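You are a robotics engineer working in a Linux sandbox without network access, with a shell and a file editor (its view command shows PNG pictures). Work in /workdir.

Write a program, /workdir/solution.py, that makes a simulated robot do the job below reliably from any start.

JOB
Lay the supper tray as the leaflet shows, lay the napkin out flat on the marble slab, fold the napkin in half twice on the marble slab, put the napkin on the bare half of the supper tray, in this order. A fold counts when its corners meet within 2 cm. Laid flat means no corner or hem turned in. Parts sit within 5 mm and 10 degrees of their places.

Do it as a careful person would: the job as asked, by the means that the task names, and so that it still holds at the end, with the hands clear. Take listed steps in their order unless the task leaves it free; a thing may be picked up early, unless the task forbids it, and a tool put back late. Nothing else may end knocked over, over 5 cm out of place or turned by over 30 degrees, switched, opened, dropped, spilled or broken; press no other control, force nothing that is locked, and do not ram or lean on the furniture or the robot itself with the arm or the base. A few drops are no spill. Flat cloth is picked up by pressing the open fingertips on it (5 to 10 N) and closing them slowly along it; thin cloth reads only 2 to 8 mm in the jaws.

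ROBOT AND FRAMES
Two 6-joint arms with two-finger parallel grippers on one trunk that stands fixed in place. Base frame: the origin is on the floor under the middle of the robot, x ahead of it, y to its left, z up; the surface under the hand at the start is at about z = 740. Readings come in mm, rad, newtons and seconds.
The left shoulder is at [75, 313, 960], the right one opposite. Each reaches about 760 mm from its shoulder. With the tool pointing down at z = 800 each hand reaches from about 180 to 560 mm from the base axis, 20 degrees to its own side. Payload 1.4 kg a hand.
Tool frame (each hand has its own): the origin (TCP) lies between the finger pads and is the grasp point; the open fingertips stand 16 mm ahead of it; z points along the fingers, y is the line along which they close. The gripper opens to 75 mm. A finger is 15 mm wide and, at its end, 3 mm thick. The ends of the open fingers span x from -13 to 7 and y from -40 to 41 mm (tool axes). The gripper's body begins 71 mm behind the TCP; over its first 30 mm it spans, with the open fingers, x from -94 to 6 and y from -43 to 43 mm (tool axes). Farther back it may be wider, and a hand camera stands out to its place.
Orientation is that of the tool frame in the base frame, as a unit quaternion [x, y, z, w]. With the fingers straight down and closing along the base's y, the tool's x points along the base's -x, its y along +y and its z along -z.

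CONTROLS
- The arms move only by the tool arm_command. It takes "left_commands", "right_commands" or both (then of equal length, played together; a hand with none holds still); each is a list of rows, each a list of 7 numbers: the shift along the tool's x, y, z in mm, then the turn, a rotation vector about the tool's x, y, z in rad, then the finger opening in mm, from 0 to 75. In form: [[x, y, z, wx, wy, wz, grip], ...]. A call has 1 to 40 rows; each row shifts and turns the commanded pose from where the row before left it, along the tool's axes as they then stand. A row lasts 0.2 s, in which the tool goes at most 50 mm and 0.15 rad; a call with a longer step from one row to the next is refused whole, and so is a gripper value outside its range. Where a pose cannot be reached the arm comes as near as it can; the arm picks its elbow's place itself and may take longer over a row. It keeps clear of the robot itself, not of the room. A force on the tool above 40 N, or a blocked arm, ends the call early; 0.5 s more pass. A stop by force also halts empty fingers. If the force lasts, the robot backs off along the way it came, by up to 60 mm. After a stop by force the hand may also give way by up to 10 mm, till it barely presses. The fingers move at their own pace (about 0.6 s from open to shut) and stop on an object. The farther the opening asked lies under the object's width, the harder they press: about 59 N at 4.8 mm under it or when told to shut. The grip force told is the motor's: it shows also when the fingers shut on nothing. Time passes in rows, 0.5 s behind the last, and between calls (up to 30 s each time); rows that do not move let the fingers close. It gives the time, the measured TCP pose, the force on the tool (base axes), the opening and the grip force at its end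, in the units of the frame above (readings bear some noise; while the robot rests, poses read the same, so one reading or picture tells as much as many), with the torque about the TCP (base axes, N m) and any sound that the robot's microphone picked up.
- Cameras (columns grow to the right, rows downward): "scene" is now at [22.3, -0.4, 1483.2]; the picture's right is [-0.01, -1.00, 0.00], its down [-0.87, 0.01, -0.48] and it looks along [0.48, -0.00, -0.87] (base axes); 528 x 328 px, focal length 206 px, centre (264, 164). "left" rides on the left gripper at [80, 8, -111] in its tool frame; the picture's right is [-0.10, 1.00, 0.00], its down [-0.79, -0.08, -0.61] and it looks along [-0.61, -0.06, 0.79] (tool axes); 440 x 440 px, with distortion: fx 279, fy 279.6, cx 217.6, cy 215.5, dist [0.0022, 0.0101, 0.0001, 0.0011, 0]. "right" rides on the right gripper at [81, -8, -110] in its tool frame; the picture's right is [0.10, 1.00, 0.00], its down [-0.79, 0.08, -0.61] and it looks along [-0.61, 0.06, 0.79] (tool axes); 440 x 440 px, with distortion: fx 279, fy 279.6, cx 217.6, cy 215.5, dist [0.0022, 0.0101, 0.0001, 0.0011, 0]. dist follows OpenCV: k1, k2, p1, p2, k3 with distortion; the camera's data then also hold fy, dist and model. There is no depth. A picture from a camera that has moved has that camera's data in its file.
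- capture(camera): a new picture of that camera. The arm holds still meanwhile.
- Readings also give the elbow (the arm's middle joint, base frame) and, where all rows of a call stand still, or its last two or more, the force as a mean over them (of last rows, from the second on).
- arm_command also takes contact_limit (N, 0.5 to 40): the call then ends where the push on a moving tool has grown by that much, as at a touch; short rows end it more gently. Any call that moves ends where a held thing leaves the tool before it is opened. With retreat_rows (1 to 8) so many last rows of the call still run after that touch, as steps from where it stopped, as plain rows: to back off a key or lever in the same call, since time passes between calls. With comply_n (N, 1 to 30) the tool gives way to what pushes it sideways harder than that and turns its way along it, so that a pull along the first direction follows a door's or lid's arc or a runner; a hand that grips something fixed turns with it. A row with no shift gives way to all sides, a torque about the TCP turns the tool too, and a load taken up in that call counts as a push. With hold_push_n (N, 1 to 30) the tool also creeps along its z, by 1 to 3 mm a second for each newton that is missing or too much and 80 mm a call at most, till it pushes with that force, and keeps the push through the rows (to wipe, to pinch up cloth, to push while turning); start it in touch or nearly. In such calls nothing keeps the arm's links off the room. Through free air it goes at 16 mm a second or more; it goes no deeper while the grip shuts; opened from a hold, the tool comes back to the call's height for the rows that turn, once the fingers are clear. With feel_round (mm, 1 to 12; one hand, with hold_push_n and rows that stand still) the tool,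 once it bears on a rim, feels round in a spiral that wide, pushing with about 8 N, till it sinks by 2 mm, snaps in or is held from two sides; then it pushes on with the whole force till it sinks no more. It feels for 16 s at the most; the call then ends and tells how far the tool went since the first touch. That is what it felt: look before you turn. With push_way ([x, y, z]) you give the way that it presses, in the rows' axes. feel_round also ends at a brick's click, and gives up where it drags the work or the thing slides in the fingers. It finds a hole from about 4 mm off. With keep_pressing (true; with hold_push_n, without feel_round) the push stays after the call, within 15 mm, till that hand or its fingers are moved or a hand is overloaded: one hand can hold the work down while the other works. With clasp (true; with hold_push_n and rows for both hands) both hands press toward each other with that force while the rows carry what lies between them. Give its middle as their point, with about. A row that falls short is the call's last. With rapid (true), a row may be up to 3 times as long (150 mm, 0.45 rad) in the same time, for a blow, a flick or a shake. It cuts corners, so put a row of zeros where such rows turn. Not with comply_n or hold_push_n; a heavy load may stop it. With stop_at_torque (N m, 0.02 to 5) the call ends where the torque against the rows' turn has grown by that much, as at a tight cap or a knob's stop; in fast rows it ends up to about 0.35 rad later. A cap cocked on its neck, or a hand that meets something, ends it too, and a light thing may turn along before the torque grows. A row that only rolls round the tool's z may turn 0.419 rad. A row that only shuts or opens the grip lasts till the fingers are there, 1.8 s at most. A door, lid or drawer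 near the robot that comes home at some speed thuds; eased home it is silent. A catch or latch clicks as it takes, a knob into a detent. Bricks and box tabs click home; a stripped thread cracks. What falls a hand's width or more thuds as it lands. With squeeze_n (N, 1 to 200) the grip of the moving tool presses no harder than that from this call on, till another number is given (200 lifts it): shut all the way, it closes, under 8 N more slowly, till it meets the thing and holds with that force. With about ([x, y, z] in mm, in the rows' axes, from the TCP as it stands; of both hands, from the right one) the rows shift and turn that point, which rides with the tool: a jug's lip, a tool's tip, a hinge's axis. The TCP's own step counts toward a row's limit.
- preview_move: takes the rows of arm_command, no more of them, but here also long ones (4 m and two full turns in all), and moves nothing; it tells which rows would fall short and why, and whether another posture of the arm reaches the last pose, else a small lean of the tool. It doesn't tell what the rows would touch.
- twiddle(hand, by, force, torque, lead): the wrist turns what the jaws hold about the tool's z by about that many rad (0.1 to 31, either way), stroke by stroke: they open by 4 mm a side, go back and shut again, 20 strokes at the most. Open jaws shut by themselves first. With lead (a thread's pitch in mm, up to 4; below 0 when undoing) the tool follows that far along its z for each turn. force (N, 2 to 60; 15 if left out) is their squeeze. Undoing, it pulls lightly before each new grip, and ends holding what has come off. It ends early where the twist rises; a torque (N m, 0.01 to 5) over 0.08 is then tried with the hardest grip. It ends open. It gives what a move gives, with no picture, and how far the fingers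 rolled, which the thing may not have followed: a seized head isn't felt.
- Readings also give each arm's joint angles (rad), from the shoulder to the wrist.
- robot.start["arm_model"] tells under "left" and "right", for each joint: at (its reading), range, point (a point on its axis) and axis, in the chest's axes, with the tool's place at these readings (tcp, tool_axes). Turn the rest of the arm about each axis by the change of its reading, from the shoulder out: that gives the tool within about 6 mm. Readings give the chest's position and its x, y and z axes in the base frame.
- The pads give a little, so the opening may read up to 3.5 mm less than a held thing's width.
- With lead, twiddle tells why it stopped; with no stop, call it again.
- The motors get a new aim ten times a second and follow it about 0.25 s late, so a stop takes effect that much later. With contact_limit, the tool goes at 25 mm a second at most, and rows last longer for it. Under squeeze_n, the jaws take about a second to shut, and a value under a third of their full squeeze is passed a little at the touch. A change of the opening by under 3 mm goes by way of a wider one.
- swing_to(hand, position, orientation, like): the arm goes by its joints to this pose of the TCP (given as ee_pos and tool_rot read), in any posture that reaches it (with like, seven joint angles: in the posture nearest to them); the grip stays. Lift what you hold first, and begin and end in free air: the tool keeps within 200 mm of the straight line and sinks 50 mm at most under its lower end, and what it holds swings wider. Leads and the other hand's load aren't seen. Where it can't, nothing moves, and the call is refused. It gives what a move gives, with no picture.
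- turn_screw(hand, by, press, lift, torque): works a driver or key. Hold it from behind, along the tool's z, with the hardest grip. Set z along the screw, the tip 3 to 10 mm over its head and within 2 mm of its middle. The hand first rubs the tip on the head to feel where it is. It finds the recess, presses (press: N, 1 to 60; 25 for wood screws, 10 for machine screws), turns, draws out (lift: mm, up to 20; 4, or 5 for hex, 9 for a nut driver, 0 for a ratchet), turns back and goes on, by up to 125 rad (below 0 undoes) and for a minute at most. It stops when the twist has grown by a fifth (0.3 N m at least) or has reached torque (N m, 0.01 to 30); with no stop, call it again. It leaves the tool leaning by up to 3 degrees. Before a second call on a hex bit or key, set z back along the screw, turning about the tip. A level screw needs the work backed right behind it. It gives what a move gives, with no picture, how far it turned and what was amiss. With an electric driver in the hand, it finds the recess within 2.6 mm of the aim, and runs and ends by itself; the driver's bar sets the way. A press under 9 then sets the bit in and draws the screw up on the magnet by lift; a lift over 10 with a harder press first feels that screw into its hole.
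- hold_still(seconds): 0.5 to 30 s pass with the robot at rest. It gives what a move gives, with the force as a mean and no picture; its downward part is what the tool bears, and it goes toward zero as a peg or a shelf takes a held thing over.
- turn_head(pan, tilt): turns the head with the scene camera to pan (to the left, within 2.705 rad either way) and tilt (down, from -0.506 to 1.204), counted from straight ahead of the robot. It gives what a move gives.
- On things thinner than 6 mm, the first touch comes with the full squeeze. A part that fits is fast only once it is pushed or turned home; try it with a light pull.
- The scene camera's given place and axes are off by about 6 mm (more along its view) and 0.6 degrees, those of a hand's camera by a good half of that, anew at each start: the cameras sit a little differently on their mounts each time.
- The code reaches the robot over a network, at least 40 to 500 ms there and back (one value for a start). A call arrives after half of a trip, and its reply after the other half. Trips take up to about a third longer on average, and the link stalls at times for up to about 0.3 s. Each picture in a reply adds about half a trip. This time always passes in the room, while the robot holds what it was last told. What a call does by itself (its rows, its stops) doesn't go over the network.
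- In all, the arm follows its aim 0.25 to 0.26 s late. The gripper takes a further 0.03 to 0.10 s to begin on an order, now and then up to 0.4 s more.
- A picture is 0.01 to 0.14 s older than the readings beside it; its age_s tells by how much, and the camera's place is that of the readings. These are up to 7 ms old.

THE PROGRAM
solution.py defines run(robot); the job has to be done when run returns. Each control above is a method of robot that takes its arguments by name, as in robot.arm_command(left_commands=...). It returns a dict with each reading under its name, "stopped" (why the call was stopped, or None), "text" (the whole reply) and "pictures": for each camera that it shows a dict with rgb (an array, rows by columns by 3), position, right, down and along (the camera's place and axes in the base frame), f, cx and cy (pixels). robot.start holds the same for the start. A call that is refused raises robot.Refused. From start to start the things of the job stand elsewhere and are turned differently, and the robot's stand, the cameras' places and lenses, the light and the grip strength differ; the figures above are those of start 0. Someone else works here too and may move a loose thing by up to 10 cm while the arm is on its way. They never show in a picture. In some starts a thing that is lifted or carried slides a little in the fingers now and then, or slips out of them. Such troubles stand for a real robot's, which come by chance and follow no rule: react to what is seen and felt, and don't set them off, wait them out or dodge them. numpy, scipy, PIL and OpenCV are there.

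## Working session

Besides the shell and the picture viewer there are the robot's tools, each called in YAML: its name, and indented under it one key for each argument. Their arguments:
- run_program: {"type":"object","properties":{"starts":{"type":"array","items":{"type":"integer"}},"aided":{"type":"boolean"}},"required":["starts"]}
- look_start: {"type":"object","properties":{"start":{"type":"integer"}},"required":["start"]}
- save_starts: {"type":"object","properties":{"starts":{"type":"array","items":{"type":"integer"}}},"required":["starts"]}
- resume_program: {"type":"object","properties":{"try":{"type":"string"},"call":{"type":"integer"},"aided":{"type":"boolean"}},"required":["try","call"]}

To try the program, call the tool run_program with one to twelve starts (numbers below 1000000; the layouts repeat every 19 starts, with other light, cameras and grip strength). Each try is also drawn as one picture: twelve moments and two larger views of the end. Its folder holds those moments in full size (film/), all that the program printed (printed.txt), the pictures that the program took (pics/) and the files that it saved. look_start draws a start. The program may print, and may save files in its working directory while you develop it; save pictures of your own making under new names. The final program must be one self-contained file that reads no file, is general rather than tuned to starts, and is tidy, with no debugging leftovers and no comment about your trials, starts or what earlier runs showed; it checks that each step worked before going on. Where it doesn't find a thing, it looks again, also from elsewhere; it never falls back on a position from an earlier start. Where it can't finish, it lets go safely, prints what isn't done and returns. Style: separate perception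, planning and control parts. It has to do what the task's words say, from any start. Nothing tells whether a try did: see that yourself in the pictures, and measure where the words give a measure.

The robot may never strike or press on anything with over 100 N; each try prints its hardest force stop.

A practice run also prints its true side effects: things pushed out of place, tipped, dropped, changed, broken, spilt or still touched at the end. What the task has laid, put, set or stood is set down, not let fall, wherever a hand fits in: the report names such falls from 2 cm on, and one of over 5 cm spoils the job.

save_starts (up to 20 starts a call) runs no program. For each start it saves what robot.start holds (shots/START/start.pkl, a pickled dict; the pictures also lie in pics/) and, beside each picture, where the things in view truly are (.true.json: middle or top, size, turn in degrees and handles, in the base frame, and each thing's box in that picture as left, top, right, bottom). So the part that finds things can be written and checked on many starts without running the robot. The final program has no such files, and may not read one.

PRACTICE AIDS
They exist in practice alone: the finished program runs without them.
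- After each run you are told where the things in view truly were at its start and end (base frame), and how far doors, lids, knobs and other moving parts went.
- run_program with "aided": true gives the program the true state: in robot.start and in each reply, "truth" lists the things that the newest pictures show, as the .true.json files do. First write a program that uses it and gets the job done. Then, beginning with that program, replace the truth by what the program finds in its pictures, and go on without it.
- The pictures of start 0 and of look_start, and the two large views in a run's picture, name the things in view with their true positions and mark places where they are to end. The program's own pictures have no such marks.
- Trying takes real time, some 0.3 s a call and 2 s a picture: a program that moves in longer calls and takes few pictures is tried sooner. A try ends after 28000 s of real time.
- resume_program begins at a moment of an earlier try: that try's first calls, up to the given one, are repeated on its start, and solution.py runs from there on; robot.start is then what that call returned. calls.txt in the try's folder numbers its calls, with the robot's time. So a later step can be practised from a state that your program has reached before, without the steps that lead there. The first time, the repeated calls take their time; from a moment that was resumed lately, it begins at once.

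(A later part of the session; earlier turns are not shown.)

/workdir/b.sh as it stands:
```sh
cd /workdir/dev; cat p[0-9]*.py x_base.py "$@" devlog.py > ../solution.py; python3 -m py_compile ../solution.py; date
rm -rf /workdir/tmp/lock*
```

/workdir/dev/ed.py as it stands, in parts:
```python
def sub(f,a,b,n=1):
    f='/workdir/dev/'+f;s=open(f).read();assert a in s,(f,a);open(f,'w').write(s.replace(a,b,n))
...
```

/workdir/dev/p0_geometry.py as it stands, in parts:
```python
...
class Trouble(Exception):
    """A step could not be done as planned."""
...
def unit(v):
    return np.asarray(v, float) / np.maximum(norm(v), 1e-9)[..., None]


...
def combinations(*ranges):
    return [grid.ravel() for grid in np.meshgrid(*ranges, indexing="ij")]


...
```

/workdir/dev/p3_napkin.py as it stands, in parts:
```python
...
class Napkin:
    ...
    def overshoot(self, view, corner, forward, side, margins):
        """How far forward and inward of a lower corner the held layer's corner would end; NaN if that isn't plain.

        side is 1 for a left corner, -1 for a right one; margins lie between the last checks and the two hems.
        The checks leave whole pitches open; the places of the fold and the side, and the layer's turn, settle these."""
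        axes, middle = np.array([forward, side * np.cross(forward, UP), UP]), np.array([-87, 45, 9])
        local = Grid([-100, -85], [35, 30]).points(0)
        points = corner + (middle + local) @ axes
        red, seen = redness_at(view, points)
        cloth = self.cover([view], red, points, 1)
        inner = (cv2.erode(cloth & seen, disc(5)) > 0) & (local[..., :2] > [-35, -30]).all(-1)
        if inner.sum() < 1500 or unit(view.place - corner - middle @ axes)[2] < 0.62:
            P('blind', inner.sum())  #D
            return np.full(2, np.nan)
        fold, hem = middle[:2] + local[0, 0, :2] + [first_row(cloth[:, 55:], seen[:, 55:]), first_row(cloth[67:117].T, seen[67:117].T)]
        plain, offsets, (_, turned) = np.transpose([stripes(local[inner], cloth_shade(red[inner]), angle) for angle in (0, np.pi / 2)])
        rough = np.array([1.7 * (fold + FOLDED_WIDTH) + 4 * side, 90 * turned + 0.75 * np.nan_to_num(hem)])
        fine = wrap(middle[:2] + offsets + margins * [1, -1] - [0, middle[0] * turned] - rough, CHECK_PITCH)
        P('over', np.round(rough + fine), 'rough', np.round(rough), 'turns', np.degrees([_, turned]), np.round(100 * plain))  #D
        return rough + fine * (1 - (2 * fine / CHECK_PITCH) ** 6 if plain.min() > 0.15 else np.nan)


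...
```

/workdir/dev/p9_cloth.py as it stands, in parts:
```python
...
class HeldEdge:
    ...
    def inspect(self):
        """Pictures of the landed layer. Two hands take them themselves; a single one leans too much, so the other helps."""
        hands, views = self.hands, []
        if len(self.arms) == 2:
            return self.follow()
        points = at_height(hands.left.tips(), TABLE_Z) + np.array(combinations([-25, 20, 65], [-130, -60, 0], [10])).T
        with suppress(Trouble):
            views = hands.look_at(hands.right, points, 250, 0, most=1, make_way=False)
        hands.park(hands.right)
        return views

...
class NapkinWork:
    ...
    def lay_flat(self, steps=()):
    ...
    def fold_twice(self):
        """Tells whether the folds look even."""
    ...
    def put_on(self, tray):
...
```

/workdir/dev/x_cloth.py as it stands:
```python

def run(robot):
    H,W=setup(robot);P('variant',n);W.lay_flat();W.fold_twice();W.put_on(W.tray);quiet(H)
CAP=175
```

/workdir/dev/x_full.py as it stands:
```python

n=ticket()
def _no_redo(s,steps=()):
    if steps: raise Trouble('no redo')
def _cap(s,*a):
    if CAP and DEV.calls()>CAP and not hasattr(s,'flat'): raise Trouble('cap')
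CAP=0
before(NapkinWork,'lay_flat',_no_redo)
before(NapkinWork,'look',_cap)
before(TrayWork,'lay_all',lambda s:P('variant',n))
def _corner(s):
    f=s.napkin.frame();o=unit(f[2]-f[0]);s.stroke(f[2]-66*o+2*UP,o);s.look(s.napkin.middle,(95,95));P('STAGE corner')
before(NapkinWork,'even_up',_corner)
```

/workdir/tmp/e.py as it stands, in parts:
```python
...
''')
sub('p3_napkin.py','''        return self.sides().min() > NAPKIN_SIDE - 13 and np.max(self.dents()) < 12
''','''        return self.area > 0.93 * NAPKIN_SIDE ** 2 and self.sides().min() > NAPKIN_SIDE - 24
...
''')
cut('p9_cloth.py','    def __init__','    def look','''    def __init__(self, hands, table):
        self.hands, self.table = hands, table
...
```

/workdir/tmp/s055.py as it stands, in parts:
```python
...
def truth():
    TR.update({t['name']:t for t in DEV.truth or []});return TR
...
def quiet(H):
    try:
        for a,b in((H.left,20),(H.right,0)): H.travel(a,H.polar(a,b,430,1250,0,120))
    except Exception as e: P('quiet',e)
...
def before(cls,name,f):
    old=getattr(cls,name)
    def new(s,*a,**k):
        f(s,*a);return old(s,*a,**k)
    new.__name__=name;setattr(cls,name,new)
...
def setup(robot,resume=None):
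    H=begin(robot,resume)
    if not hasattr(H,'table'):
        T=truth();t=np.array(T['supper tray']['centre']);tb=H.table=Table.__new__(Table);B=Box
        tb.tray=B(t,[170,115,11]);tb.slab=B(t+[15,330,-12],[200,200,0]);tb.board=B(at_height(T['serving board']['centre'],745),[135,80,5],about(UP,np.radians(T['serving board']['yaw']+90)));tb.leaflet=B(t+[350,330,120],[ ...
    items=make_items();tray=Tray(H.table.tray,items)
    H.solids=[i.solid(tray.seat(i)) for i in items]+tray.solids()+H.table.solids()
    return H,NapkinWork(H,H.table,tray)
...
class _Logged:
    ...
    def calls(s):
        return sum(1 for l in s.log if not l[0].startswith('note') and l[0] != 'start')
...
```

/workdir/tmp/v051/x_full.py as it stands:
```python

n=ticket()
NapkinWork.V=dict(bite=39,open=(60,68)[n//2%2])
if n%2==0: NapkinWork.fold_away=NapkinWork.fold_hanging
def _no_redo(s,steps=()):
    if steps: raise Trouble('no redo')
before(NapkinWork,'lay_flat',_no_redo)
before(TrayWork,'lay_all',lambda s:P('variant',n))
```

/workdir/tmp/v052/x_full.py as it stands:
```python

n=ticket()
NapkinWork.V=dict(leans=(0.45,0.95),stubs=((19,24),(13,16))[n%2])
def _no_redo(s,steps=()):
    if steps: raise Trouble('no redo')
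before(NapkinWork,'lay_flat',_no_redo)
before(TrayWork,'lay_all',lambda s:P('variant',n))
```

```bash
cd /workdir/dev; PYTHONPATH=. python3 - <<'E'
from ed import *
sub('p3_napkin.py','''        if inner.sum() < 1500 or unit(view.place - corner - middle @ axes)[2] < 0.62:''','''        eye = axes @ (view.place - corner) - middle
        if inner.sum() < 1500 or abs(eye[0]) > 1.15 * eye[2]:''')
sub('p9_cloth.py','combinations([-25, 20, 65], [-130, -60, 0], [10])','combinations([-20, 28, 76], [-145, -85, -20], [10])')
open('x_full.py','w').write('''
def _cap(s,*a):
    if DEV.calls()>CAP and not hasattr(s,'flat'): raise Trouble('cap')
before(NapkinWork,'look',_cap)
CAP=9999
def _start(s,*a):
    global CAP
    CAP=min(CAP,DEV.calls()+200)
before(NapkinWork,'lay_flat',_start)
''')
open('x_cloth.py','w').write('''
def run(robot):
    H,W=setup(robot);W.lay_flat();W.fold_twice();W.put_on(W.tray);quiet(H)
''')
E
cd ..; (python3 dev/t_o4.py 056 0 & python3 dev/t_o4.py 056 1; wait) | grep -o "^[0-9]*\|nan nan el *[0-9]*" | tr '\n' ' '; sh b.sh x_full.py x_cloth.py; python3 dev/fake.py 8 3; tail -3 tmp/out.txt | cut -c1-200; cat dev/p8_items.py
```

```text
729 743 748 762 nan nan el  51 nan nan el  51 nan nan el  50 nan nan el  47 730 744 nan nan el  55 749 763 781 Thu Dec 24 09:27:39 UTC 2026
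real time 29 cpu 28 MB 319
8 ['13 [(2.5, -39, 0', '28 [(2.5, 88, -14), (2.5, 120, 10', '60 [(2.5, -22, 20), (2.5, -22, -9', '88 [(2.5, -89, 0), (2.5, 89, 10', '125 [(2.5, 0, 0', '172 [(2.5, -45, 0'] 

real time 34 cpu 58 MB 322
3 ['13 [(2.5, -38, 0', '28 [(2.5, 88, 0), (2.5, 98, 40', '60 [(2.5, 0, 10), (2.5, -44, -5', '88 [(2.5, 90, 0), (2.5, 89, 10', '125 [(2.5, 0, 0', '182 [(2.5, -44, 0'] 

192 swept [271 -69  22] [403 391   1 413 266   1 347 211   1 270 359   1] 1 800.0
197 LOOK 0.23 [141 139 140 141] 36  [403 391   1 413 266   1 347 211   1 270 359   1] 1 800.0
197 STAGE tray [-1.5 -0.5 -8. ] [141.2 139.3 140.2 141.8]


# ======================================================================================
# The job: the tray
# ======================================================================================

class TrayWork:
    """Puts the items in their places on the tray."""

    SURE = 0.25     # an outline that fits this well is the thing

    def __init__(self, hands, table, views):
        self.hands, self.table, self.items = hands, table, make_items()
        self.tray, self.held = Tray(table.tray, self.items), None
        self.bounds = [130, table.tray.middle[1] - 250], [table.slab.middle[0] + 300, table.wall.middle[1] - 190]
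        for item in self.items:
            pose, quality = item.search(views, *self.bounds)
            item.pose = pose if quality > 0.8 * self.SURE else None
        self.napkin = Napkin(views, table.slab.middle, self.tray).box()
        self.note_solids()

    def others(self, item=None):
        return [other.solid() for other in self.items if other is not item and other.pose]

    def note_solids(self, but=None):
        self.hands.solids = [*self.others(but), *self.tray.solids(), *self.table.solids()]
        if self.napkin and all(self.napkin.distance(solid.middle) > 5 for solid in self.others()):
            self.hands.solids.append(self.napkin)

    def level(self, point):
        """The height of what bears things at that point."""
        decks = [(self.table.board, 10.0), (self.tray.box(), TRAY_FLOOR)]
        return TABLE_Z + sum(height for box, height in decks if box.distance(at_height(point, TABLE_Z + 5)) < 0)

    def resting_places(self, item, origin):
        """Flat, free spots on which the item can be set down for a new grip."""
        slab, board = self.table.slab, self.table.board
        spots = [self.tray.point([-45, 20, 0]), board.middle + board.axes @ [40, 0, 0], origin,
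                 *(slab.middle + [[-80, 130, 0], [60, 135, 0], [130, 0, 0], [60, -150, 0]]), self.tray.point([-80, 60, 0])]
        spots = [at_height(spot, self.level(spot)) for spot in spots]
        around = [solid for solid in (self.napkin, self.table.leaflet, *self.others(item), *self.tray.solids()[:6]) if solid]
        rim = (item.ends[1] if item.stands else 60) * way(np.arange(8) * np.pi / 4)
        return [spot for spot in spots if clearance(spot[None] + 20 * UP, norm(rim[0]), around) > 10
                and all(self.level(point) == spot[2] for point in spot + rim)]

    def find_tray(self):
        hands = self.hands
        for _ in range(2):
            views = hands.look_closely(self.tray.point([105, 0, 16]), [])
            if self.tray.refit(views, self.others()):
                self.note_solids()
                return views
            middle = self.tray.pose[0]
            views = hands.look_over(middle - 230, middle + 230)
            box, quality = find_plate(views, "tray", [170, 115, 11], middle - 130, middle + 130, TABLE_Z + 11, range(-30, 31, 5))
            self.tray = Tray(box, self.items) if quality > 0.15 else self.tray
        raise Trouble("the tray's rings are not in view")

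    def find(self, item):
        """Looks closely where the item was; failing that around there, and then everywhere."""
        screens, was = self.others(item), item.pose[0] if item.pose else self.table.board.middle
        for reach in (0, 170, 2000):
            if reach:
                low, high = np.maximum(was[:2] - reach, self.bounds[0]), np.minimum(was[:2] + reach, self.bounds[1])
                pose, quality = item.search(self.hands.look_over(low, high), low, high, screens)
                item.pose = pose if quality > 0.6 * self.SURE else None
            for _ in range(2 if item.pose else 0):
                self.note_solids()
                views = self.hands.look_closely(item.solid().middle, screens)
                pose, quality = item.search(views, item.pose[0] - 130, item.pose[0] + 130, screens)
                P("found", item.name, round(quality, 2), pose and ie(item, pose))  #D
                if quality < self.SURE:
                    break
                moved, levels = norm(pose[0] - item.pose[0]), self.level(pose[0]) + np.array([0] if item.stands else [0, 10])
                item.pose = item.settled(pose, views, levels, screens)
                if moved < 50:
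                    return views
        raise Trouble(f"the {item.name} is not in view")

    def is_seated(self, item, views):
        if norm(item.pose[0] - self.tray.seat(item)[0]) > 25:
            return False
        for view in views:      # each picture is tied to the tray, so that the arm's play drops out
            known = self.tray.pose
            self.tray.refit([view], self.others())
            if view is not views[0]:
                view.shift(known[0] + known[1] @ item.seat - self.tray.point(item.seat))
                self.tray.pose = known
        seat = self.tray.seat(item)
        item.pose = item.settled(item.pose, views, [seat[0][2] - item.resting(seat, 0)[0][2]], self.others(item))
        miss = item.pose[0] - seat[0]
        P("seated?", item.name, se(item, seat), item.pose[1][:, 2] * 57)  #D
        return norm(miss[:2]) < (4.5 if item.stands else 3.6) and miss[2] < 3.5 and item.pose[1][:, 2] @ seat[1][:, 2] > np.cos(0.08)

    def take(self, arm, item, opening, stops):
        hands = self.hands
        hands.travel(arm, stops[0], opening)
        pose, quality = item.fit_at_rest(item.pose, [arm.look()], self.others(item), 0.1)
        P("hover", round(quality, 2), ie(item, pose))  #D
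        if quality < 0.5 * self.SURE or norm(pose[0] - item.pose[0]) > 16 or pose[1][:, 2] @ item.pose[1][:, 2] < 0.97:
            raise Trouble(f"the {item.name} has been moved")
        place, axes = arm.model.pose(stops[-1])
        hands.move_straight(arm, (place + at_height(pose[0] - item.pose[0], 0), axes), 9)
        arm.settle(1.5, 3)
        arm.set_grip(np.r_[np.arange(opening - 4, 2 * item.radius - 4, -4), 0, 0])
        P("shut", arm.opening, arm.miss())  #D
        if not self.holds(arm, item):
            raise Trouble(f"the fingers missed the {item.name}")
        self.held = between_fingers(compose(inverse(arm.pose()), pose))
        self.note_solids(but=item)
        arm.load = Balls(self.held[0] + np.outer(np.linspace(*item.ends, 6), self.held[1][:, 2]), max(item.radius, 12))
        arm.weight = item.weight
        hands.move_straight(arm, arm.model.pose(stops[0]), 10)
        self.see_held(arm, item)

    @staticmethod
    def holds(arm, item):
        return arm.holds() and -6 < arm.opening - 2 * item.radius < 4

    def see_held(self, arm, item, with_tray=False):
        """Renews the item's pose, for it may have slid, and gives that pose in the tool's axes."""
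        if not self.holds(arm, item):
            raise Trouble(f"the {item.name} slipped")
        view = arm.look()
        item.pose, slid = item.fit_in_hand(self.held, view, self.others(item))
        held = compose(inverse(view.tool), item.pose)
        self.held = held if slid else self.held
        if with_tray and not self.tray.refit([view], self.others()) and arm.tips()[2] > TABLE_Z + HOVER:
            raise Trouble("the tray has been moved")
        P("seat" if with_tray else "held", "SLID" * slid, se(item, self.tray.seat(item)) + f" q {self.tray.quality:.2f}" if with_tray else ie(item, item.pose), held[0], held[1][0, 2] * 57.3 // 1)  #D
        return held

    def bring(self, arm, held, target, height, step):
        """Moves the held item to that height above the target, and rights it as far as the arm can."""
        for share in (1, 0.5, 0):
            axes = turn(share * np.cross(arm.axes() @ held[1][:, 2], target[1][:, 2])) @ arm.axes()
            q, good = arm.model.solve(target[0] + np.outer([height, -3], UP) - axes @ held[0], axes, 0)
            if good.all() and arm_clearance(arm.model, q, arm.opening, self.hands.solids).min() > -2:
                break
        self.hands.move_straight(arm, arm.model.pose(q[0]), step)

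    def set_down(self, arm, item, target):
        self.hands.travel(arm, plan_setting_down(arm.model, item, self.held, target, self.hands.solids)[0], step=28)
        self.bring(arm, self.see_held(arm, item), target, 14, 7)
        self.bring(arm, self.see_held(arm, item), target, -2, 3)
        item.pose = compose(arm.pose(), self.held)

    def seat(self, arm, item):
        """Lowers the item into its holder by sight; where it lands on the rim, it is lifted and tried again."""
        hands, tray = self.hands, self.tray
        hands.travel(arm, plan_setting_down(arm.model, item, self.held, tray.seat(item), hands.solids)[0], step=28)
        held = self.see_held(arm, item, with_tray=True)
        self.bring(arm, held, tray.seat(item), 28, 7)
        held, drift, low_end = self.see_held(arm, item, with_tray=True), 0, item.ends[0] * item.stands
        doubt = way(heading(arm.axes()[:, 0])) if item.stands else 0.4 * arm.axes()[:, 1]
        for aside in (0, 0, 2, -2, 4, -4, 6, -6):
            self.bring(arm, held, tray.seat(item), 13, 4)
            held = self.see_held(arm, item, with_tray=True)
            foot, goal = held[0] + low_end * held[1][:, 2], tray.seat(item)[0] + aside * doubt
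            arm.steer(foot, goal - drift)
            hands.shift([arm], (tray.seat(item)[0][2] - 2 - compose(arm.pose(), held)[0][2]) * UP, 3)
            held = self.see_held(arm, item, with_tray=True)
            P("down", se(item, tray.seat(item)))  #D
            miss = item.pose[0] - tray.seat(item)[0]
            if miss[2] < 4 and norm(miss[:2]) < 9:
                return
            drift = np.clip(drift + 0.5 * (item.pose[0] + low_end * item.pose[1][:, 2] - goal), -2, 2)
            hands.shift([arm], 16 * UP, 4)
        raise Trouble(f"the {item.name} doesn't go into its holder")

    def put_aside(self, arm, item, origin):
        """Sets a held item down wherever that can be done."""
        if arm.tips()[2] < TABLE_Z + HOVER:
            self.hands.shift([arm], 50 * UP, 8)
        for spot in sorted(self.resting_places(item, origin[0]), key=lambda spot: norm(spot - arm.tips())):
            for axes in (compose(arm.pose(), self.held)[1], origin[1]):
                with suppress(Trouble):
                    return self.set_down(arm, item, item.resting((spot, axes), spot[2]))
        self.set_down(arm, item, origin)

    def release(self, arm):
        arm.load, arm.weight, self.held = None, 0.0, None
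        arm.set_grip(np.minimum(arm.opening + np.array([4, 8, 12, 12]), 75))
        self.note_solids()
        if arm.tips()[2] < TABLE_Z + HOVER:
            closing = arm.axes()[:, 1]
            self.hands.shift([arm], HOVER * unit(UP - closing[2] * closing), 10)

    def move(self, item):
        """Takes the item to its seat, or to a place from which it can be taken there."""
        hands, origin, goal = self.hands, item.pose, self.tray.seat(item)
        self.note_solids(but=item)
        number, opening, stops, target = plan_transfer([arm.model for arm in hands.both], item, goal,
                                                       self.resting_places(item, origin[0]), hands.solids)
        arm = hands.both[number]
        P("PLAN", item.name, arm.side, opening, target is goal, target[0], target[1][:, 2], arm.model.pose(stops[-1])[1][2])  #D
        self.note_solids()
        hands.park(hands.other(arm))
        try:
            self.take(arm, item, opening, stops)
            if target is goal:
                self.seat(arm, item)
            else:
                self.set_down(arm, item, target)
        except Trouble:
            if self.held and self.holds(arm, item):
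                self.put_aside(arm, item, origin)
            elif self.held:
                item.pose = item.resting(compose(arm.pose(), self.held), TABLE_Z)
            raise
        finally:
            self.release(arm)

    def lay(self, item):
        reason = "it doesn't stay there"
        for _ in range(9):
            try:
                if self.is_seated(item, self.find(item)):
                    return
                self.move(item)
            except Trouble as trouble:
                P("TROUBLE", trouble, [a.stopped for a in self.hands.both])  #D
                reason = trouble
                self.find_tray()
        raise Trouble(f"the {item.name} is not in its place: {reason}")

    def lay_all(self):
        self.find_tray()
        for item in self.items:
            self.lay(item)
        self.napkin = None
        self.note_solids()

    def check_all(self):
        """Looks at the laid tray again, and lays anew what has left its place."""
        views = self.find_tray()
        for item in self.items:
            item.pose = self.tray.seat(item)
        self.note_solids()
        fits = [item.fit_at_rest(item.pose, views, self.others(item), 0.1) for item in self.items]
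        P('CHECK', [(round(quality, 2), round(norm(pose[0] - item.pose[0]), 1)) for item, (pose, quality) in zip(self.items, fits)])  #D
        for item, (pose, quality) in zip(self.items, fits):
            if quality < 0.5 * self.SURE or norm(pose[0] - item.pose[0]) > 7:
                self.lay(item)
```

```bash
cd /workdir; sh b.sh x_full.py
```

```text
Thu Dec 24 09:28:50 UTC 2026
```

run_program:
  starts: [798,799,800,801,802,803,804,805,806,807]

```text
start 798: the program ran to its end; ended at 101 s after 50 calls; force stops 0; side effects: none; picture: runs/057_start798/film.png
truly, at the start (base frame, mm): pudding cup middle [442.0, 354.0, 767.0], turned -177.0 degrees; cream bottle middle [333.0, 588.0, 780.0], turned 135.0 degrees; cinnamon shaker middle [347.0, 428.0, 779.0], turned 28.0 degrees; pudding spoon middle [240.0, 473.0, 765.0], turned -90.0 degrees; napkin middle [332.0, 163.0, 758.0], its own corners [[353.0, 241.0, 741.0], [363.0, 116.0, 741.0], [297.0, 61.0, 741.0], [220.0, 209.0, 741.0]], 32% lying open; marble slab top [365.0, 180.0, 740.0], turned -90.0 degrees; bare half of the supper tray top [286.0, -150.0, 748.0], turned -90.0 degrees; supper tray middle [350.0, -150.0, 752.0], turned -90.0 degrees; serving board middle [335.0, 470.0, 750.0], turned -90.0 degrees
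truly, at the end (base frame, mm): pudding cup middle [442.0, 354.0, 767.0], turned -177.0 degrees; cream bottle middle [333.0, 588.0, 780.0], turned 135.0 degrees; cinnamon shaker middle [347.0, 428.0, 779.0], turned 28.0 degrees; pudding spoon middle [240.0, 473.0, 765.0], turned -90.0 degrees; napkin middle [332.0, 163.0, 758.0], its own corners [[353.0, 241.0, 741.0], [363.0, 116.0, 741.0], [297.0, 61.0, 741.0], [220.0, 209.0, 741.0]], 32% lying open; marble slab top [365.0, 180.0, 740.0], turned -90.0 degrees; bare half of the supper tray top [286.0, -150.0, 748.0], turned -90.0 degrees; serving board middle [335.0, 470.0, 750.0], turned -90.0 degrees; daisy pitcher middle [425.0, -548.0, 800.0], turned -90.0 degrees; coaster middle [275.0, -545.0, 743.0], turned -90.0 degrees; left lid clip middle [385.0, -660.0, 833.0], turned to 70.0 degrees (shut 0.0, open 70.0); supper tray middle [350.0, -150.0, 752.0], turned -90.0 degrees; little crock middle [385.0, -770.0, 811.0], turned -90.0 degrees; little slow cooker middle [357.0, -770.0, 788.0], turned -90.0 degrees
truly, parts that move: left lid clip turns from 0 (shut) to 70 (open) degrees: 70 at the start, 70 to 70 on the way, 70 at the end
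CRASH KeyError('pudding cup')
real time 158 cpu 22 MB 360

start 799: the program ran to its end; ended at 104 s after 50 calls; force stops 0; side effects: none; picture: runs/057_start799/film.png
truly, at the start (base frame, mm): pudding cup middle [477.0, 576.0, 773.0], turned 139.0 degrees; cream bottle middle [296.0, 362.0, 780.0], turned 69.0 degrees; cinnamon shaker middle [365.0, 348.0, 769.0], turned -90.0 degrees; pudding spoon middle [300.0, 492.0, 765.0], turned -93.0 degrees; napkin middle [382.0, 163.0, 758.0], its own corners [[403.0, 241.0, 741.0], [413.0, 116.0, 741.0], [347.0, 61.0, 741.0], [270.0, 209.0, 741.0]], 32% lying open; bare half of the supper tray top [336.0, -150.0, 748.0], turned -90.0 degrees; serving board middle [395.0, 483.0, 750.0], turned -93.0 degrees; supper tray middle [400.0, -150.0, 752.0], turned -90.0 degrees
truly, at the end (base frame, mm): pudding cup middle [477.0, 576.0, 773.0], turned 139.0 degrees; cream bottle middle [296.0, 362.0, 780.0], turned 69.0 degrees; cinnamon shaker middle [365.0, 348.0, 769.0], turned -90.0 degrees; pudding spoon middle [300.0, 492.0, 765.0], turned -93.0 degrees; napkin middle [382.0, 163.0, 758.0], its own corners [[403.0, 241.0, 741.0], [413.0, 116.0, 741.0], [347.0, 61.0, 741.0], [270.0, 209.0, 741.0]], 32% lying open; serving board middle [395.0, 483.0, 750.0], turned -93.0 degrees; coaster middle [325.0, -545.0, 743.0], turned -90.0 degrees; daisy pitcher middle [475.0, -548.0, 800.0], turned -90.0 degrees; left lid clip middle [435.0, -660.0, 833.0], turned to 70.0 degrees (shut 0.0, open 70.0); supper tray middle [400.0, -150.0, 752.0], turned -90.0 degrees; little crock middle [435.0, -770.0, 811.0], turned -90.0 degrees; little slow cooker middle [407.0, -770.0, 788.0], turned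 -90.0 degrees
truly, parts that move: left lid clip turns from 0 (shut) to 70 (open) degrees: 70 at the start, 70 to 70 on the way, 70 at the end
CRASH KeyError('pudding cup')
real time 152 cpu 20 MB 363

start 800: the program ran to its end; ended at 97 s after 49 calls; force stops 0; side effects: none; picture: runs/057_start800/film.png
truly, at the start (base frame, mm): pudding cup middle [500.0, 589.0, 767.0], turned 71.0 degrees; cream bottle middle [296.0, 707.0, 790.0], turned -2.0 degrees; cinnamon shaker middle [398.0, 712.0, 769.0], turned -132.0 degrees; pudding spoon middle [220.0, 666.0, 765.0], turned -108.0 degrees; napkin middle [332.0, 313.0, 758.0], its own corners [[353.0, 391.0, 741.0], [363.0, 266.0, 741.0], [297.0, 211.0, 741.0], [220.0, 359.0, 741.0]], 32% lying open; marble slab top [365.0, 330.0, 740.0], turned -90.0 degrees; bare half of the supper tray top [286.0, 0.0, 748.0], turned -90.0 degrees; supper tray middle [350.0, 0.0, 752.0], turned -90.0 degrees; serving board middle [309.0, 633.0, 750.0], turned -108.0 degrees
truly, at the end (base frame, mm): pudding cup middle [500.0, 589.0, 767.0], turned 71.0 degrees; cinnamon shaker middle [398.0, 712.0, 769.0], turned -132.0 degrees; pudding spoon middle [220.0, 666.0, 765.0], turned -108.0 degrees; napkin middle [332.0, 313.0, 758.0], its own corners [[353.0, 391.0, 741.0], [363.0, 266.0, 741.0], [297.0, 211.0, 741.0], [220.0, 359.0, 741.0]], 32% lying open; marble slab top [365.0, 330.0, 740.0], turned -90.0 degrees; bare half of the supper tray top [286.0, 0.0, 748.0], turned -90.0 degrees; left lid clip middle [385.0, -510.0, 833.0], turned to 70.0 degrees (shut 0.0, open 70.0); daisy pitcher middle [425.0, -398.0, 800.0], turned -90.0 degrees; coaster middle [275.0, -395.0, 743.0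], turned -90.0 degrees; serving board middle [309.0, 633.0, 750.0], turned -108.0 degrees; little crock middle [385.0, -620.0, 811.0], turned -90.0 degrees; little cooker dial middle [283.0, -620.0, 777.0], turned to 0.0 degrees (shut 0.0, open 180.0); little slow cooker middle [357.0, -620.0, 788.0], turned -90.0 degrees
truly, parts that move: left lid clip turns from 0 (shut) to 70 (open) degrees: 70 at the start, 70 to 70 on the way, 70 at the end; little cooker dial turns from 0 (shut) to 180 (open) degrees: 0 at the start, 0 to 0 on the way, 0 at the end
CRASH KeyError('pudding cup')
real time 167 cpu 20 MB 361

start 801: the program ran to its end; ended at 92 s after 49 calls; force stops 0; side effects: none; picture: runs/057_start801/film.png
truly, at the start (base frame, mm): pudding cup middle [571.0, 608.0, 767.0], turned 56.0 degrees; cream bottle middle [408.0, 746.0, 759.0], turned -171.0 degrees; cinnamon shaker middle [336.0, 726.0, 755.0], turned 12.0 degrees; pudding spoon middle [304.0, 595.0, 765.0], turned -79.0 degrees; napkin middle [382.0, 313.0, 758.0], its own corners [[403.0, 391.0, 741.0], [413.0, 266.0, 741.0], [346.0, 211.0, 741.0], [269.0, 359.0, 741.0]], 32% lying open; bare half of the supper tray top [336.0, 0.0, 748.0], turned -90.0 degrees; supper tray middle [400.0, 0.0, 752.0], turned -90.0 degrees; serving board middle [398.0, 609.0, 750.0], turned -79.0 degrees
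truly, at the end (base frame, mm): pudding cup middle [571.0, 608.0, 767.0], turned 56.0 degrees; cream bottle middle [408.0, 746.0, 759.0], turned -171.0 degrees; cinnamon shaker middle [336.0, 726.0, 755.0], turned 12.0 degrees; pudding spoon middle [304.0, 595.0, 765.0], turned -79.0 degrees; napkin middle [382.0, 313.0, 758.0], its own corners [[403.0, 391.0, 741.0], [413.0, 266.0, 741.0], [346.0, 211.0, 741.0], [269.0, 359.0, 741.0]], 32% lying open; left lid clip middle [435.0, -509.0, 833.0], turned to 70.0 degrees (shut 0.0, open 70.0); coaster middle [325.0, -395.0, 743.0], turned -90.0 degrees; daisy pitcher middle [475.0, -398.0, 800.0], turned -90.0 degrees; serving board middle [398.0, 609.0, 750.0], turned -79.0 degrees; little cooker dial middle [333.0, -620.0, 777.0], turned to 0.0 degrees (shut 0.0, open 180.0); little crock middle [435.0, -620.0, 811.0], turned -90.0 degrees; little slow cooker middle [407.0, -620.0, 788.0], turned -90.0 degrees; right lid clip middle [435.0, -730.0, 833.0], turned to 70.0 degrees (shut 0.0, open 70.0)
truly, parts that move: left lid clip turns from 0 (shut) to 70 (open) degrees: 70 at the start, 70 to 70 on the way, 70 at the end; right lid clip turns from 0 (shut) to 70 (open) degrees: 70 at the start, 70 to 70 on the way, 70 at the end; little cooker dial turns from 0 (shut) to 180 (open) degrees: 0 at the start, 0 to 0 on the way, 0 at the end
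CRASH KeyError('pudding cup')
real time 163 cpu 20 MB 356

start 802: the program ran to its end; ended at 95 s after 50 calls; force stops 0; side effects: none; picture: runs/057_start802/film.png
truly, at the start (base frame, mm): pudding cup middle [322.0, 435.0, 767.0], turned 55.0 degrees; cream bottle middle [317.0, 672.0, 790.0], turned 147.0 degrees; cinnamon shaker middle [393.0, 674.0, 779.0], turned -1.0 degrees; pudding spoon middle [250.0, 596.0, 765.0], turned -82.0 degrees; napkin middle [332.0, 263.0, 758.0], its own corners [[353.0, 341.0, 741.0], [363.0, 216.0, 741.0], [296.0, 161.0, 741.0], [219.0, 309.0, 741.0]], 32% lying open; marble slab top [365.0, 280.0, 740.0], turned -90.0 degrees; bare half of the supper tray top [286.0, -50.0, 748.0], turned -90.0 degrees; supper tray middle [350.0, -50.0, 752.0], turned -90.0 degrees; serving board middle [345.0, 605.0, 750.0], turned -82.0 degrees
truly, at the end (base frame, mm): pudding cup middle [322.0, 435.0, 767.0], turned 55.0 degrees; cream bottle middle [317.0, 672.0, 790.0], turned 147.0 degrees; cinnamon shaker middle [393.0, 674.0, 779.0], turned -1.0 degrees; pudding spoon middle [250.0, 596.0, 765.0], turned -82.0 degrees; napkin middle [332.0, 263.0, 758.0], its own corners [[353.0, 341.0, 741.0], [363.0, 216.0, 741.0], [296.0, 161.0, 741.0], [219.0, 309.0, 741.0]], 32% lying open; marble slab top [365.0, 280.0, 740.0], turned -90.0 degrees; bare half of the supper tray top [286.0, -50.0, 748.0], turned -90.0 degrees; daisy pitcher middle [425.0, -448.0, 800.0], turned -90.0 degrees; left lid clip middle [385.0, -560.0, 833.0], turned to 70.0 degrees (shut 0.0, open 70.0); coaster middle [275.0, -445.0, 743.0], turned -90.0 degrees; serving board middle [345.0, 605.0, 750.0], turned -82.0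 degrees; little crock middle [385.0, -670.0, 811.0], turned -90.0 degrees; little cooker dial middle [283.0, -670.0, 777.0], turned to 0.0 degrees (shut 0.0, open 180.0); little slow cooker middle [357.0, -670.0, 788.0], turned -90.0 degrees; supper tray middle [350.0, -50.0, 752.0], turned -90.0 degrees
truly, parts that move: left lid clip turns from 0 (shut) to 70 (open) degrees: 70 at the start, 70 to 70 on the way, 70 at the end; little cooker dial turns from 0 (shut) to 180 (open) degrees: 0 at the start, 0 to 0 on the way, 0 at the end
CRASH KeyError('pudding cup')
real time 154 cpu 20 MB 363

start 803: the program ran to its end; ended at 94 s after 50 calls; force stops 0; side effects: none; picture: runs/057_start803/film.png
truly, at the start (base frame, mm): pudding cup middle [428.0, 424.0, 767.0], turned 161.0 degrees; cream bottle middle [320.0, 587.0, 790.0], turned 132.0 degrees; cinnamon shaker middle [353.0, 385.0, 769.0], turned -53.0 degrees; pudding spoon middle [239.0, 574.0, 765.0], turned -100.0 degrees; napkin middle [332.0, 213.0, 758.0], its own corners [[353.0, 291.0, 741.0], [363.0, 166.0, 741.0], [297.0, 111.0, 741.0], [219.0, 259.0, 741.0]], 32% lying open; marble slab top [365.0, 230.0, 740.0], turned -90.0 degrees; bare half of the supper tray top [286.0, -100.0, 748.0], turned -90.0 degrees; supper tray middle [350.0, -100.0, 752.0], turned -90.0 degrees; serving board middle [331.0, 554.0, 750.0], turned -100.0 degrees
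truly, at the end (base frame, mm): pudding cup middle [428.0, 424.0, 767.0], turned 161.0 degrees; cream bottle middle [320.0, 587.0, 790.0], turned 132.0 degrees; cinnamon shaker middle [353.0, 385.0, 769.0], turned -53.0 degrees; pudding spoon middle [239.0, 574.0, 765.0], turned -100.0 degrees; napkin middle [332.0, 213.0, 758.0], its own corners [[353.0, 291.0, 741.0], [363.0, 166.0, 741.0], [297.0, 111.0, 741.0], [219.0, 259.0, 741.0]], 32% lying open; bare half of the supper tray top [286.0, -100.0, 748.0], turned -90.0 degrees; daisy pitcher middle [425.0, -498.0, 800.0], turned -90.0 degrees; serving board middle [331.0, 554.0, 750.0], turned -100.0 degrees; coaster middle [275.0, -495.0, 743.0], turned -90.0 degrees; left lid clip middle [385.0, -610.0, 833.0], turned to 70.0 degrees (shut 0.0, open 70.0); little crock middle [385.0, -720.0, 811.0], turned -90.0 degrees; little slow cooker middle [357.0, -720.0, 788.0], turned -90.0 degrees; supper tray middle [350.0, -100.0, 752.0], turned -90.0 degrees
truly, parts that move: left lid clip turns from 0 (shut) to 70 (open) degrees: 70 at the start, 70 to 70 on the way, 70 at the end
CRASH KeyError('pudding cup')
real time 173 cpu 22 MB 359

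start 804: the program ran to its end; ended at 97 s after 50 calls; force stops 0; side effects: none; picture: runs/057_start804/film.png
truly, at the start (base frame, mm): pudding cup middle [339.0, 390.0, 767.0], turned -132.0 degrees; cream bottle middle [415.0, 464.0, 790.0], turned -134.0 degrees; cinnamon shaker middle [332.0, 615.0, 769.0], turned -71.0 degrees; pudding spoon middle [245.0, 538.0, 765.0], turned -106.0 degrees; napkin middle [332.0, 213.0, 758.0], its own corners [[353.0, 291.0, 741.0], [363.0, 166.0, 741.0], [297.0, 111.0, 741.0], [220.0, 259.0, 741.0]], 32% lying open; marble slab top [365.0, 230.0, 740.0], turned -90.0 degrees; bare half of the supper tray top [286.0, -100.0, 748.0], turned -90.0 degrees; serving board middle [335.0, 510.0, 750.0], turned -106.0 degrees; supper tray middle [350.0, -100.0, 752.0], turned -90.0 degrees
truly, at the end (base frame, mm): pudding cup middle [339.0, 390.0, 767.0], turned -132.0 degrees; cream bottle middle [415.0, 464.0, 790.0], turned -134.0 degrees; cinnamon shaker middle [332.0, 615.0, 769.0], turned -71.0 degrees; pudding spoon middle [245.0, 538.0, 765.0], turned -106.0 degrees; napkin middle [332.0, 213.0, 758.0], its own corners [[353.0, 291.0, 741.0], [363.0, 166.0, 741.0], [297.0, 111.0, 741.0], [220.0, 259.0, 741.0]], 32% lying open; daisy pitcher middle [425.0, -498.0, 800.0], turned -90.0 degrees; serving board middle [335.0, 510.0, 750.0], turned -106.0 degrees; coaster middle [275.0, -495.0, 743.0], turned -90.0 degrees; left lid clip middle [385.0, -610.0, 833.0], turned to 70.0 degrees (shut 0.0, open 70.0); little crock middle [385.0, -720.0, 811.0], turned -90.0 degrees; little slow cooker middle [357.0, -720.0, 788.0], turned -90.0 degrees; supper tray middle [350.0, -100.0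, 752.0], turned -90.0 degrees
truly, parts that move: left lid clip turns from 0 (shut) to 70 (open) degrees: 70 at the start, 70 to 70 on the way, 70 at the end
CRASH KeyError('pudding cup')
real time 154 cpu 21 MB 365

start 805: the program ran to its end; ended at 100 s after 50 calls; force stops 0; side effects: none; picture: runs/057_start805/film.png
truly, at the start (base frame, mm): pudding cup middle [439.0, 497.0, 777.0], turned -133.0 degrees; cream bottle middle [298.0, 679.0, 780.0], turned -99.0 degrees; cinnamon shaker middle [463.0, 595.0, 779.0], turned 175.0 degrees; pudding spoon middle [234.0, 567.0, 765.0], turned -93.0 degrees; napkin middle [332.0, 263.0, 758.0], its own corners [[353.0, 341.0, 741.0], [363.0, 216.0, 741.0], [297.0, 161.0, 741.0], [220.0, 309.0, 741.0]], 32% lying open; marble slab top [365.0, 280.0, 740.0], turned -90.0 degrees; bare half of the supper tray top [286.0, -50.0, 748.0], turned -90.0 degrees; supper tray middle [350.0, -50.0, 752.0], turned -90.0 degrees; serving board middle [329.0, 559.0, 750.0], turned -93.0 degrees
truly, at the end (base frame, mm): pudding cup middle [439.0, 497.0, 777.0], turned -133.0 degrees; cream bottle middle [298.0, 679.0, 780.0], turned -99.0 degrees; cinnamon shaker middle [463.0, 595.0, 779.0], turned 175.0 degrees; pudding spoon middle [234.0, 567.0, 765.0], turned -93.0 degrees; napkin middle [332.0, 263.0, 758.0], its own corners [[353.0, 341.0, 741.0], [363.0, 216.0, 741.0], [297.0, 161.0, 741.0], [220.0, 309.0, 741.0]], 32% lying open; marble slab top [365.0, 280.0, 740.0], turned -90.0 degrees; bare half of the supper tray top [286.0, -50.0, 748.0], turned -90.0 degrees; daisy pitcher middle [425.0, -448.0, 800.0], turned -90.0 degrees; left lid clip middle [385.0, -560.0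, 833.0], turned to 70.0 degrees (shut 0.0, open 70.0); coaster middle [275.0, -445.0, 743.0], turned -90.0 degrees; serving board middle [329.0, 559.0, 750.0], turned -93.0 degrees; little crock middle [385.0, -670.0, 811.0], turned -90.0 degrees; little cooker dial middle [283.0, -670.0, 777.0], turned to 0.0 degrees (shut 0.0, open 180.0); little slow cooker middle [357.0, -670.0, 788.0], turned -90.0 degrees; supper tray middle [350.0, -50.0, 752.0], turned -90.0 degrees
truly, parts that move: left lid clip turns from 0 (shut) to 70 (open) degrees: 70 at the start, 70 to 70 on the way, 70 at the end; little cooker dial turns from 0 (shut) to 180 (open) degrees: 0 at the start, 0 to 0 on the way, 0 at the end
CRASH KeyError('pudding cup')
real time 158 cpu 20 MB 358

start 806: the program ran to its end; ended at 93 s after 50 calls; force stops 0; side effects: none; picture: runs/057_start806/film.png
truly, at the start (base frame, mm): pudding cup middle [359.0, 544.0, 767.0], turned 29.0 degrees; cream bottle middle [171.0, 486.0, 780.0], turned -167.0 degrees; cinnamon shaker middle [448.0, 400.0, 779.0], turned -92.0 degrees; pudding spoon middle [258.0, 385.0, 765.0], turned -85.0 degrees; napkin middle [332.0, 113.0, 758.0], its own corners [[353.0, 191.0, 741.0], [363.0, 66.0, 741.0], [297.0, 11.0, 741.0], [220.0, 159.0, 741.0]], 32% lying open; marble slab top [365.0, 130.0, 740.0], turned -90.0 degrees; bare half of the supper tray top [286.0, -200.0, 748.0], turned -90.0 degrees; serving board middle [352.0, 391.0, 750.0], turned -85.0 degrees; supper tray middle [350.0, -200.0, 752.0], turned -90.0 degrees
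truly, at the end (base frame, mm): pudding cup middle [359.0, 544.0, 767.0], turned 29.0 degrees; cream bottle middle [171.0, 486.0, 780.0], turned -167.0 degrees; cinnamon shaker middle [448.0, 400.0, 779.0], turned -92.0 degrees; napkin middle [332.0, 113.0, 758.0], its own corners [[353.0, 191.0, 741.0], [363.0, 66.0, 741.0], [297.0, 11.0, 741.0], [220.0, 159.0, 741.0]], 32% lying open; marble slab top [365.0, 130.0, 740.0], turned -90.0 degrees; bare half of the supper tray top [286.0, -200.0, 748.0], turned -90.0 degrees; serving board middle [352.0, 391.0, 750.0], turned -85.0 degrees; daisy pitcher middle [425.0, -598.0, 800.0], turned -90.0 degrees; coaster middle [275.0, -595.0, 743.0], turned -90.0 degrees; supper tray middle [350.0, -200.0, 752.0], turned -90.0 degrees; left lid clip middle [385.0, -710.0, 833.0], turned to 70.0 degrees (shut 0.0, open 70.0)
truly, parts that move: left lid clip turns from 0 (shut) to 70 (open) degrees: 70 at the start, 70 to 70 on the way, 70 at the end
CRASH KeyError('pudding cup')
real time 152 cpu 19 MB 358

start 807: the program ran to its end; ended at 102 s after 50 calls; force stops 0; side effects: none; picture: runs/057_start807/film.png
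truly, at the start (base frame, mm): pudding cup middle [438.0, 675.0, 767.0], turned 165.0 degrees; cream bottle middle [680.0, 415.0, 759.0], turned 176.0 degrees; cinnamon shaker middle [486.0, 430.0, 755.0], turned -3.0 degrees; pudding spoon middle [347.0, 563.0, 765.0], turned -91.0 degrees; napkin middle [432.0, 263.0, 758.0], its own corners [[453.0, 341.0, 741.0], [463.0, 216.0, 741.0], [397.0, 161.0, 741.0], [320.0, 309.0, 741.0]], 32% lying open; marble slab top [465.0, 280.0, 740.0], turned -90.0 degrees; bare half of the supper tray top [386.0, -50.0, 748.0], turned -90.0 degrees; supper tray middle [450.0, -50.0, 752.0], turned -90.0 degrees; serving board middle [442.0, 558.0, 750.0], turned -91.0 degrees
truly, at the end (base frame, mm): pudding cup middle [438.0, 675.0, 767.0], turned 165.0 degrees; cream bottle middle [680.0, 415.0, 759.0], turned 176.0 degrees; cinnamon shaker middle [486.0, 430.0, 755.0], turned -3.0 degrees; pudding spoon middle [347.0, 563.0, 765.0], turned -91.0 degrees; napkin middle [432.0, 263.0, 758.0], its own corners [[453.0, 341.0, 741.0], [463.0, 216.0, 741.0], [397.0, 161.0, 741.0], [320.0, 309.0, 741.0]], 32% lying open; marble slab top [465.0, 280.0, 740.0], turned -90.0 degrees; coaster middle [375.0, -445.0, 743.0], turned -90.0 degrees; left lid clip middle [485.0, -560.0, 833.0], turned to 70.0 degrees (shut 0.0, open 70.0); daisy pitcher middle [525.0, -448.0, 800.0], turned -90.0 degrees; serving board middle [442.0, 558.0, 750.0], turned -91.0 degrees; little cooker dial middle [383.0, -670.0, 777.0], turned to 0.0 degrees (shut 0.0, open 180.0); little crock middle [485.0, -670.0, 811.0], turned -90.0 degrees; little slow cooker middle [457.0, -670.0, 788.0], turned -90.0 degrees; supper tray middle [450.0, -50.0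, 752.0], turned -90.0 degrees; right lid clip middle [485.0, -780.0, 833.0], turned to 70.0 degrees (shut 0.0, open 70.0)
truly, parts that move: left lid clip turns from 0 (shut) to 70 (open) degrees: 70 at the start, 70 to 70 on the way, 70 at the end; little cooker dial turns from 0 (shut) to 180 (open) degrees: 0 at the start, 0 to 0 on the way, 0 at the end; right lid clip turns from 0 (shut) to 70 (open) degrees: 70 at the start, 70 to 70 on the way, 70 at the end
CRASH KeyError('pudding cup')
real time 167 cpu 23 MB 362
```

```bash
cd /workdir; tail -12 runs/057_start798/out.txt; cat >> dev/x_full.py <<'E'
def _safe(f): return lambda *a:f(*a) if truth() else ''
ie,se,ts,watched=map(_safe,(ie,se,ts,watched))
def plog(*t,old=plog): (old if truth() else P)(*t)
E
grep -n "#D" dev/p[0-9]*.py | cut -c1-160 | grep -v "p9_cloth\|p8_items"; sh b.sh x_full.py
```

```text
                            ~~~~~~~~~^^^^^^
  File "solution.py", line 1909, in find
    P("found", item.name, round(quality, 2), pose and ie(item, pose))  #D
                                                      ~~^^^^^^^^^^^^
  File "solution.py", line 2620, in ie
    def ie(item,pose): return f"err {pose[0]-tc(item)} tilt {np.degrees(np.arccos(pose[1][2,2])):.0f}/{truth()[NM[item.name]]['tilt']}"
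                                             ~~^^^^^^
  File "solution.py", line 2619, in tc
    t=truth()[NM[item.name]];return np.array(t['centre'])+(0 if item.stands else 28.5*way(np.radians(t['yaw'])))
      ~~~~~~~^^^^^^^^^^^^^^^
KeyError: 'pudding cup'

dev/p2_things.py:281:        self.quality = quality  #D
dev/p3_napkin.py:169:            P('blind', inner.sum())  #D
dev/p3_napkin.py:175:        P('over', np.round(rough + fine), 'rough', np.round(rough), 'turns', np.degrees([_, turned]), np.round(100 * plain))  #D
dev/p5_clothplan.py:103:            P("carry", np.round(station[0][0]), [len(c) for c, _ in options])  #D
dev/p7_hands.py:168:        plog('landed', tp(arms), [np.round(a.axes()[:, 2][:2] * 100).astype(int).tolist() + [yaw_of(a)] for a in arms])  #D
dev/p7_hands.py:171:        plog('opened')  #D
dev/p7_hands.py:174:        plog('risen')  #D
dev/p9z_job.py:32:    DEV.note('models', **{a.side: dict(errors=a.model.errors) for a in hands.both})  #D
dev/p9z_job.py:60:    finish(hands, tray_work)  #D
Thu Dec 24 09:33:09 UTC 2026
```

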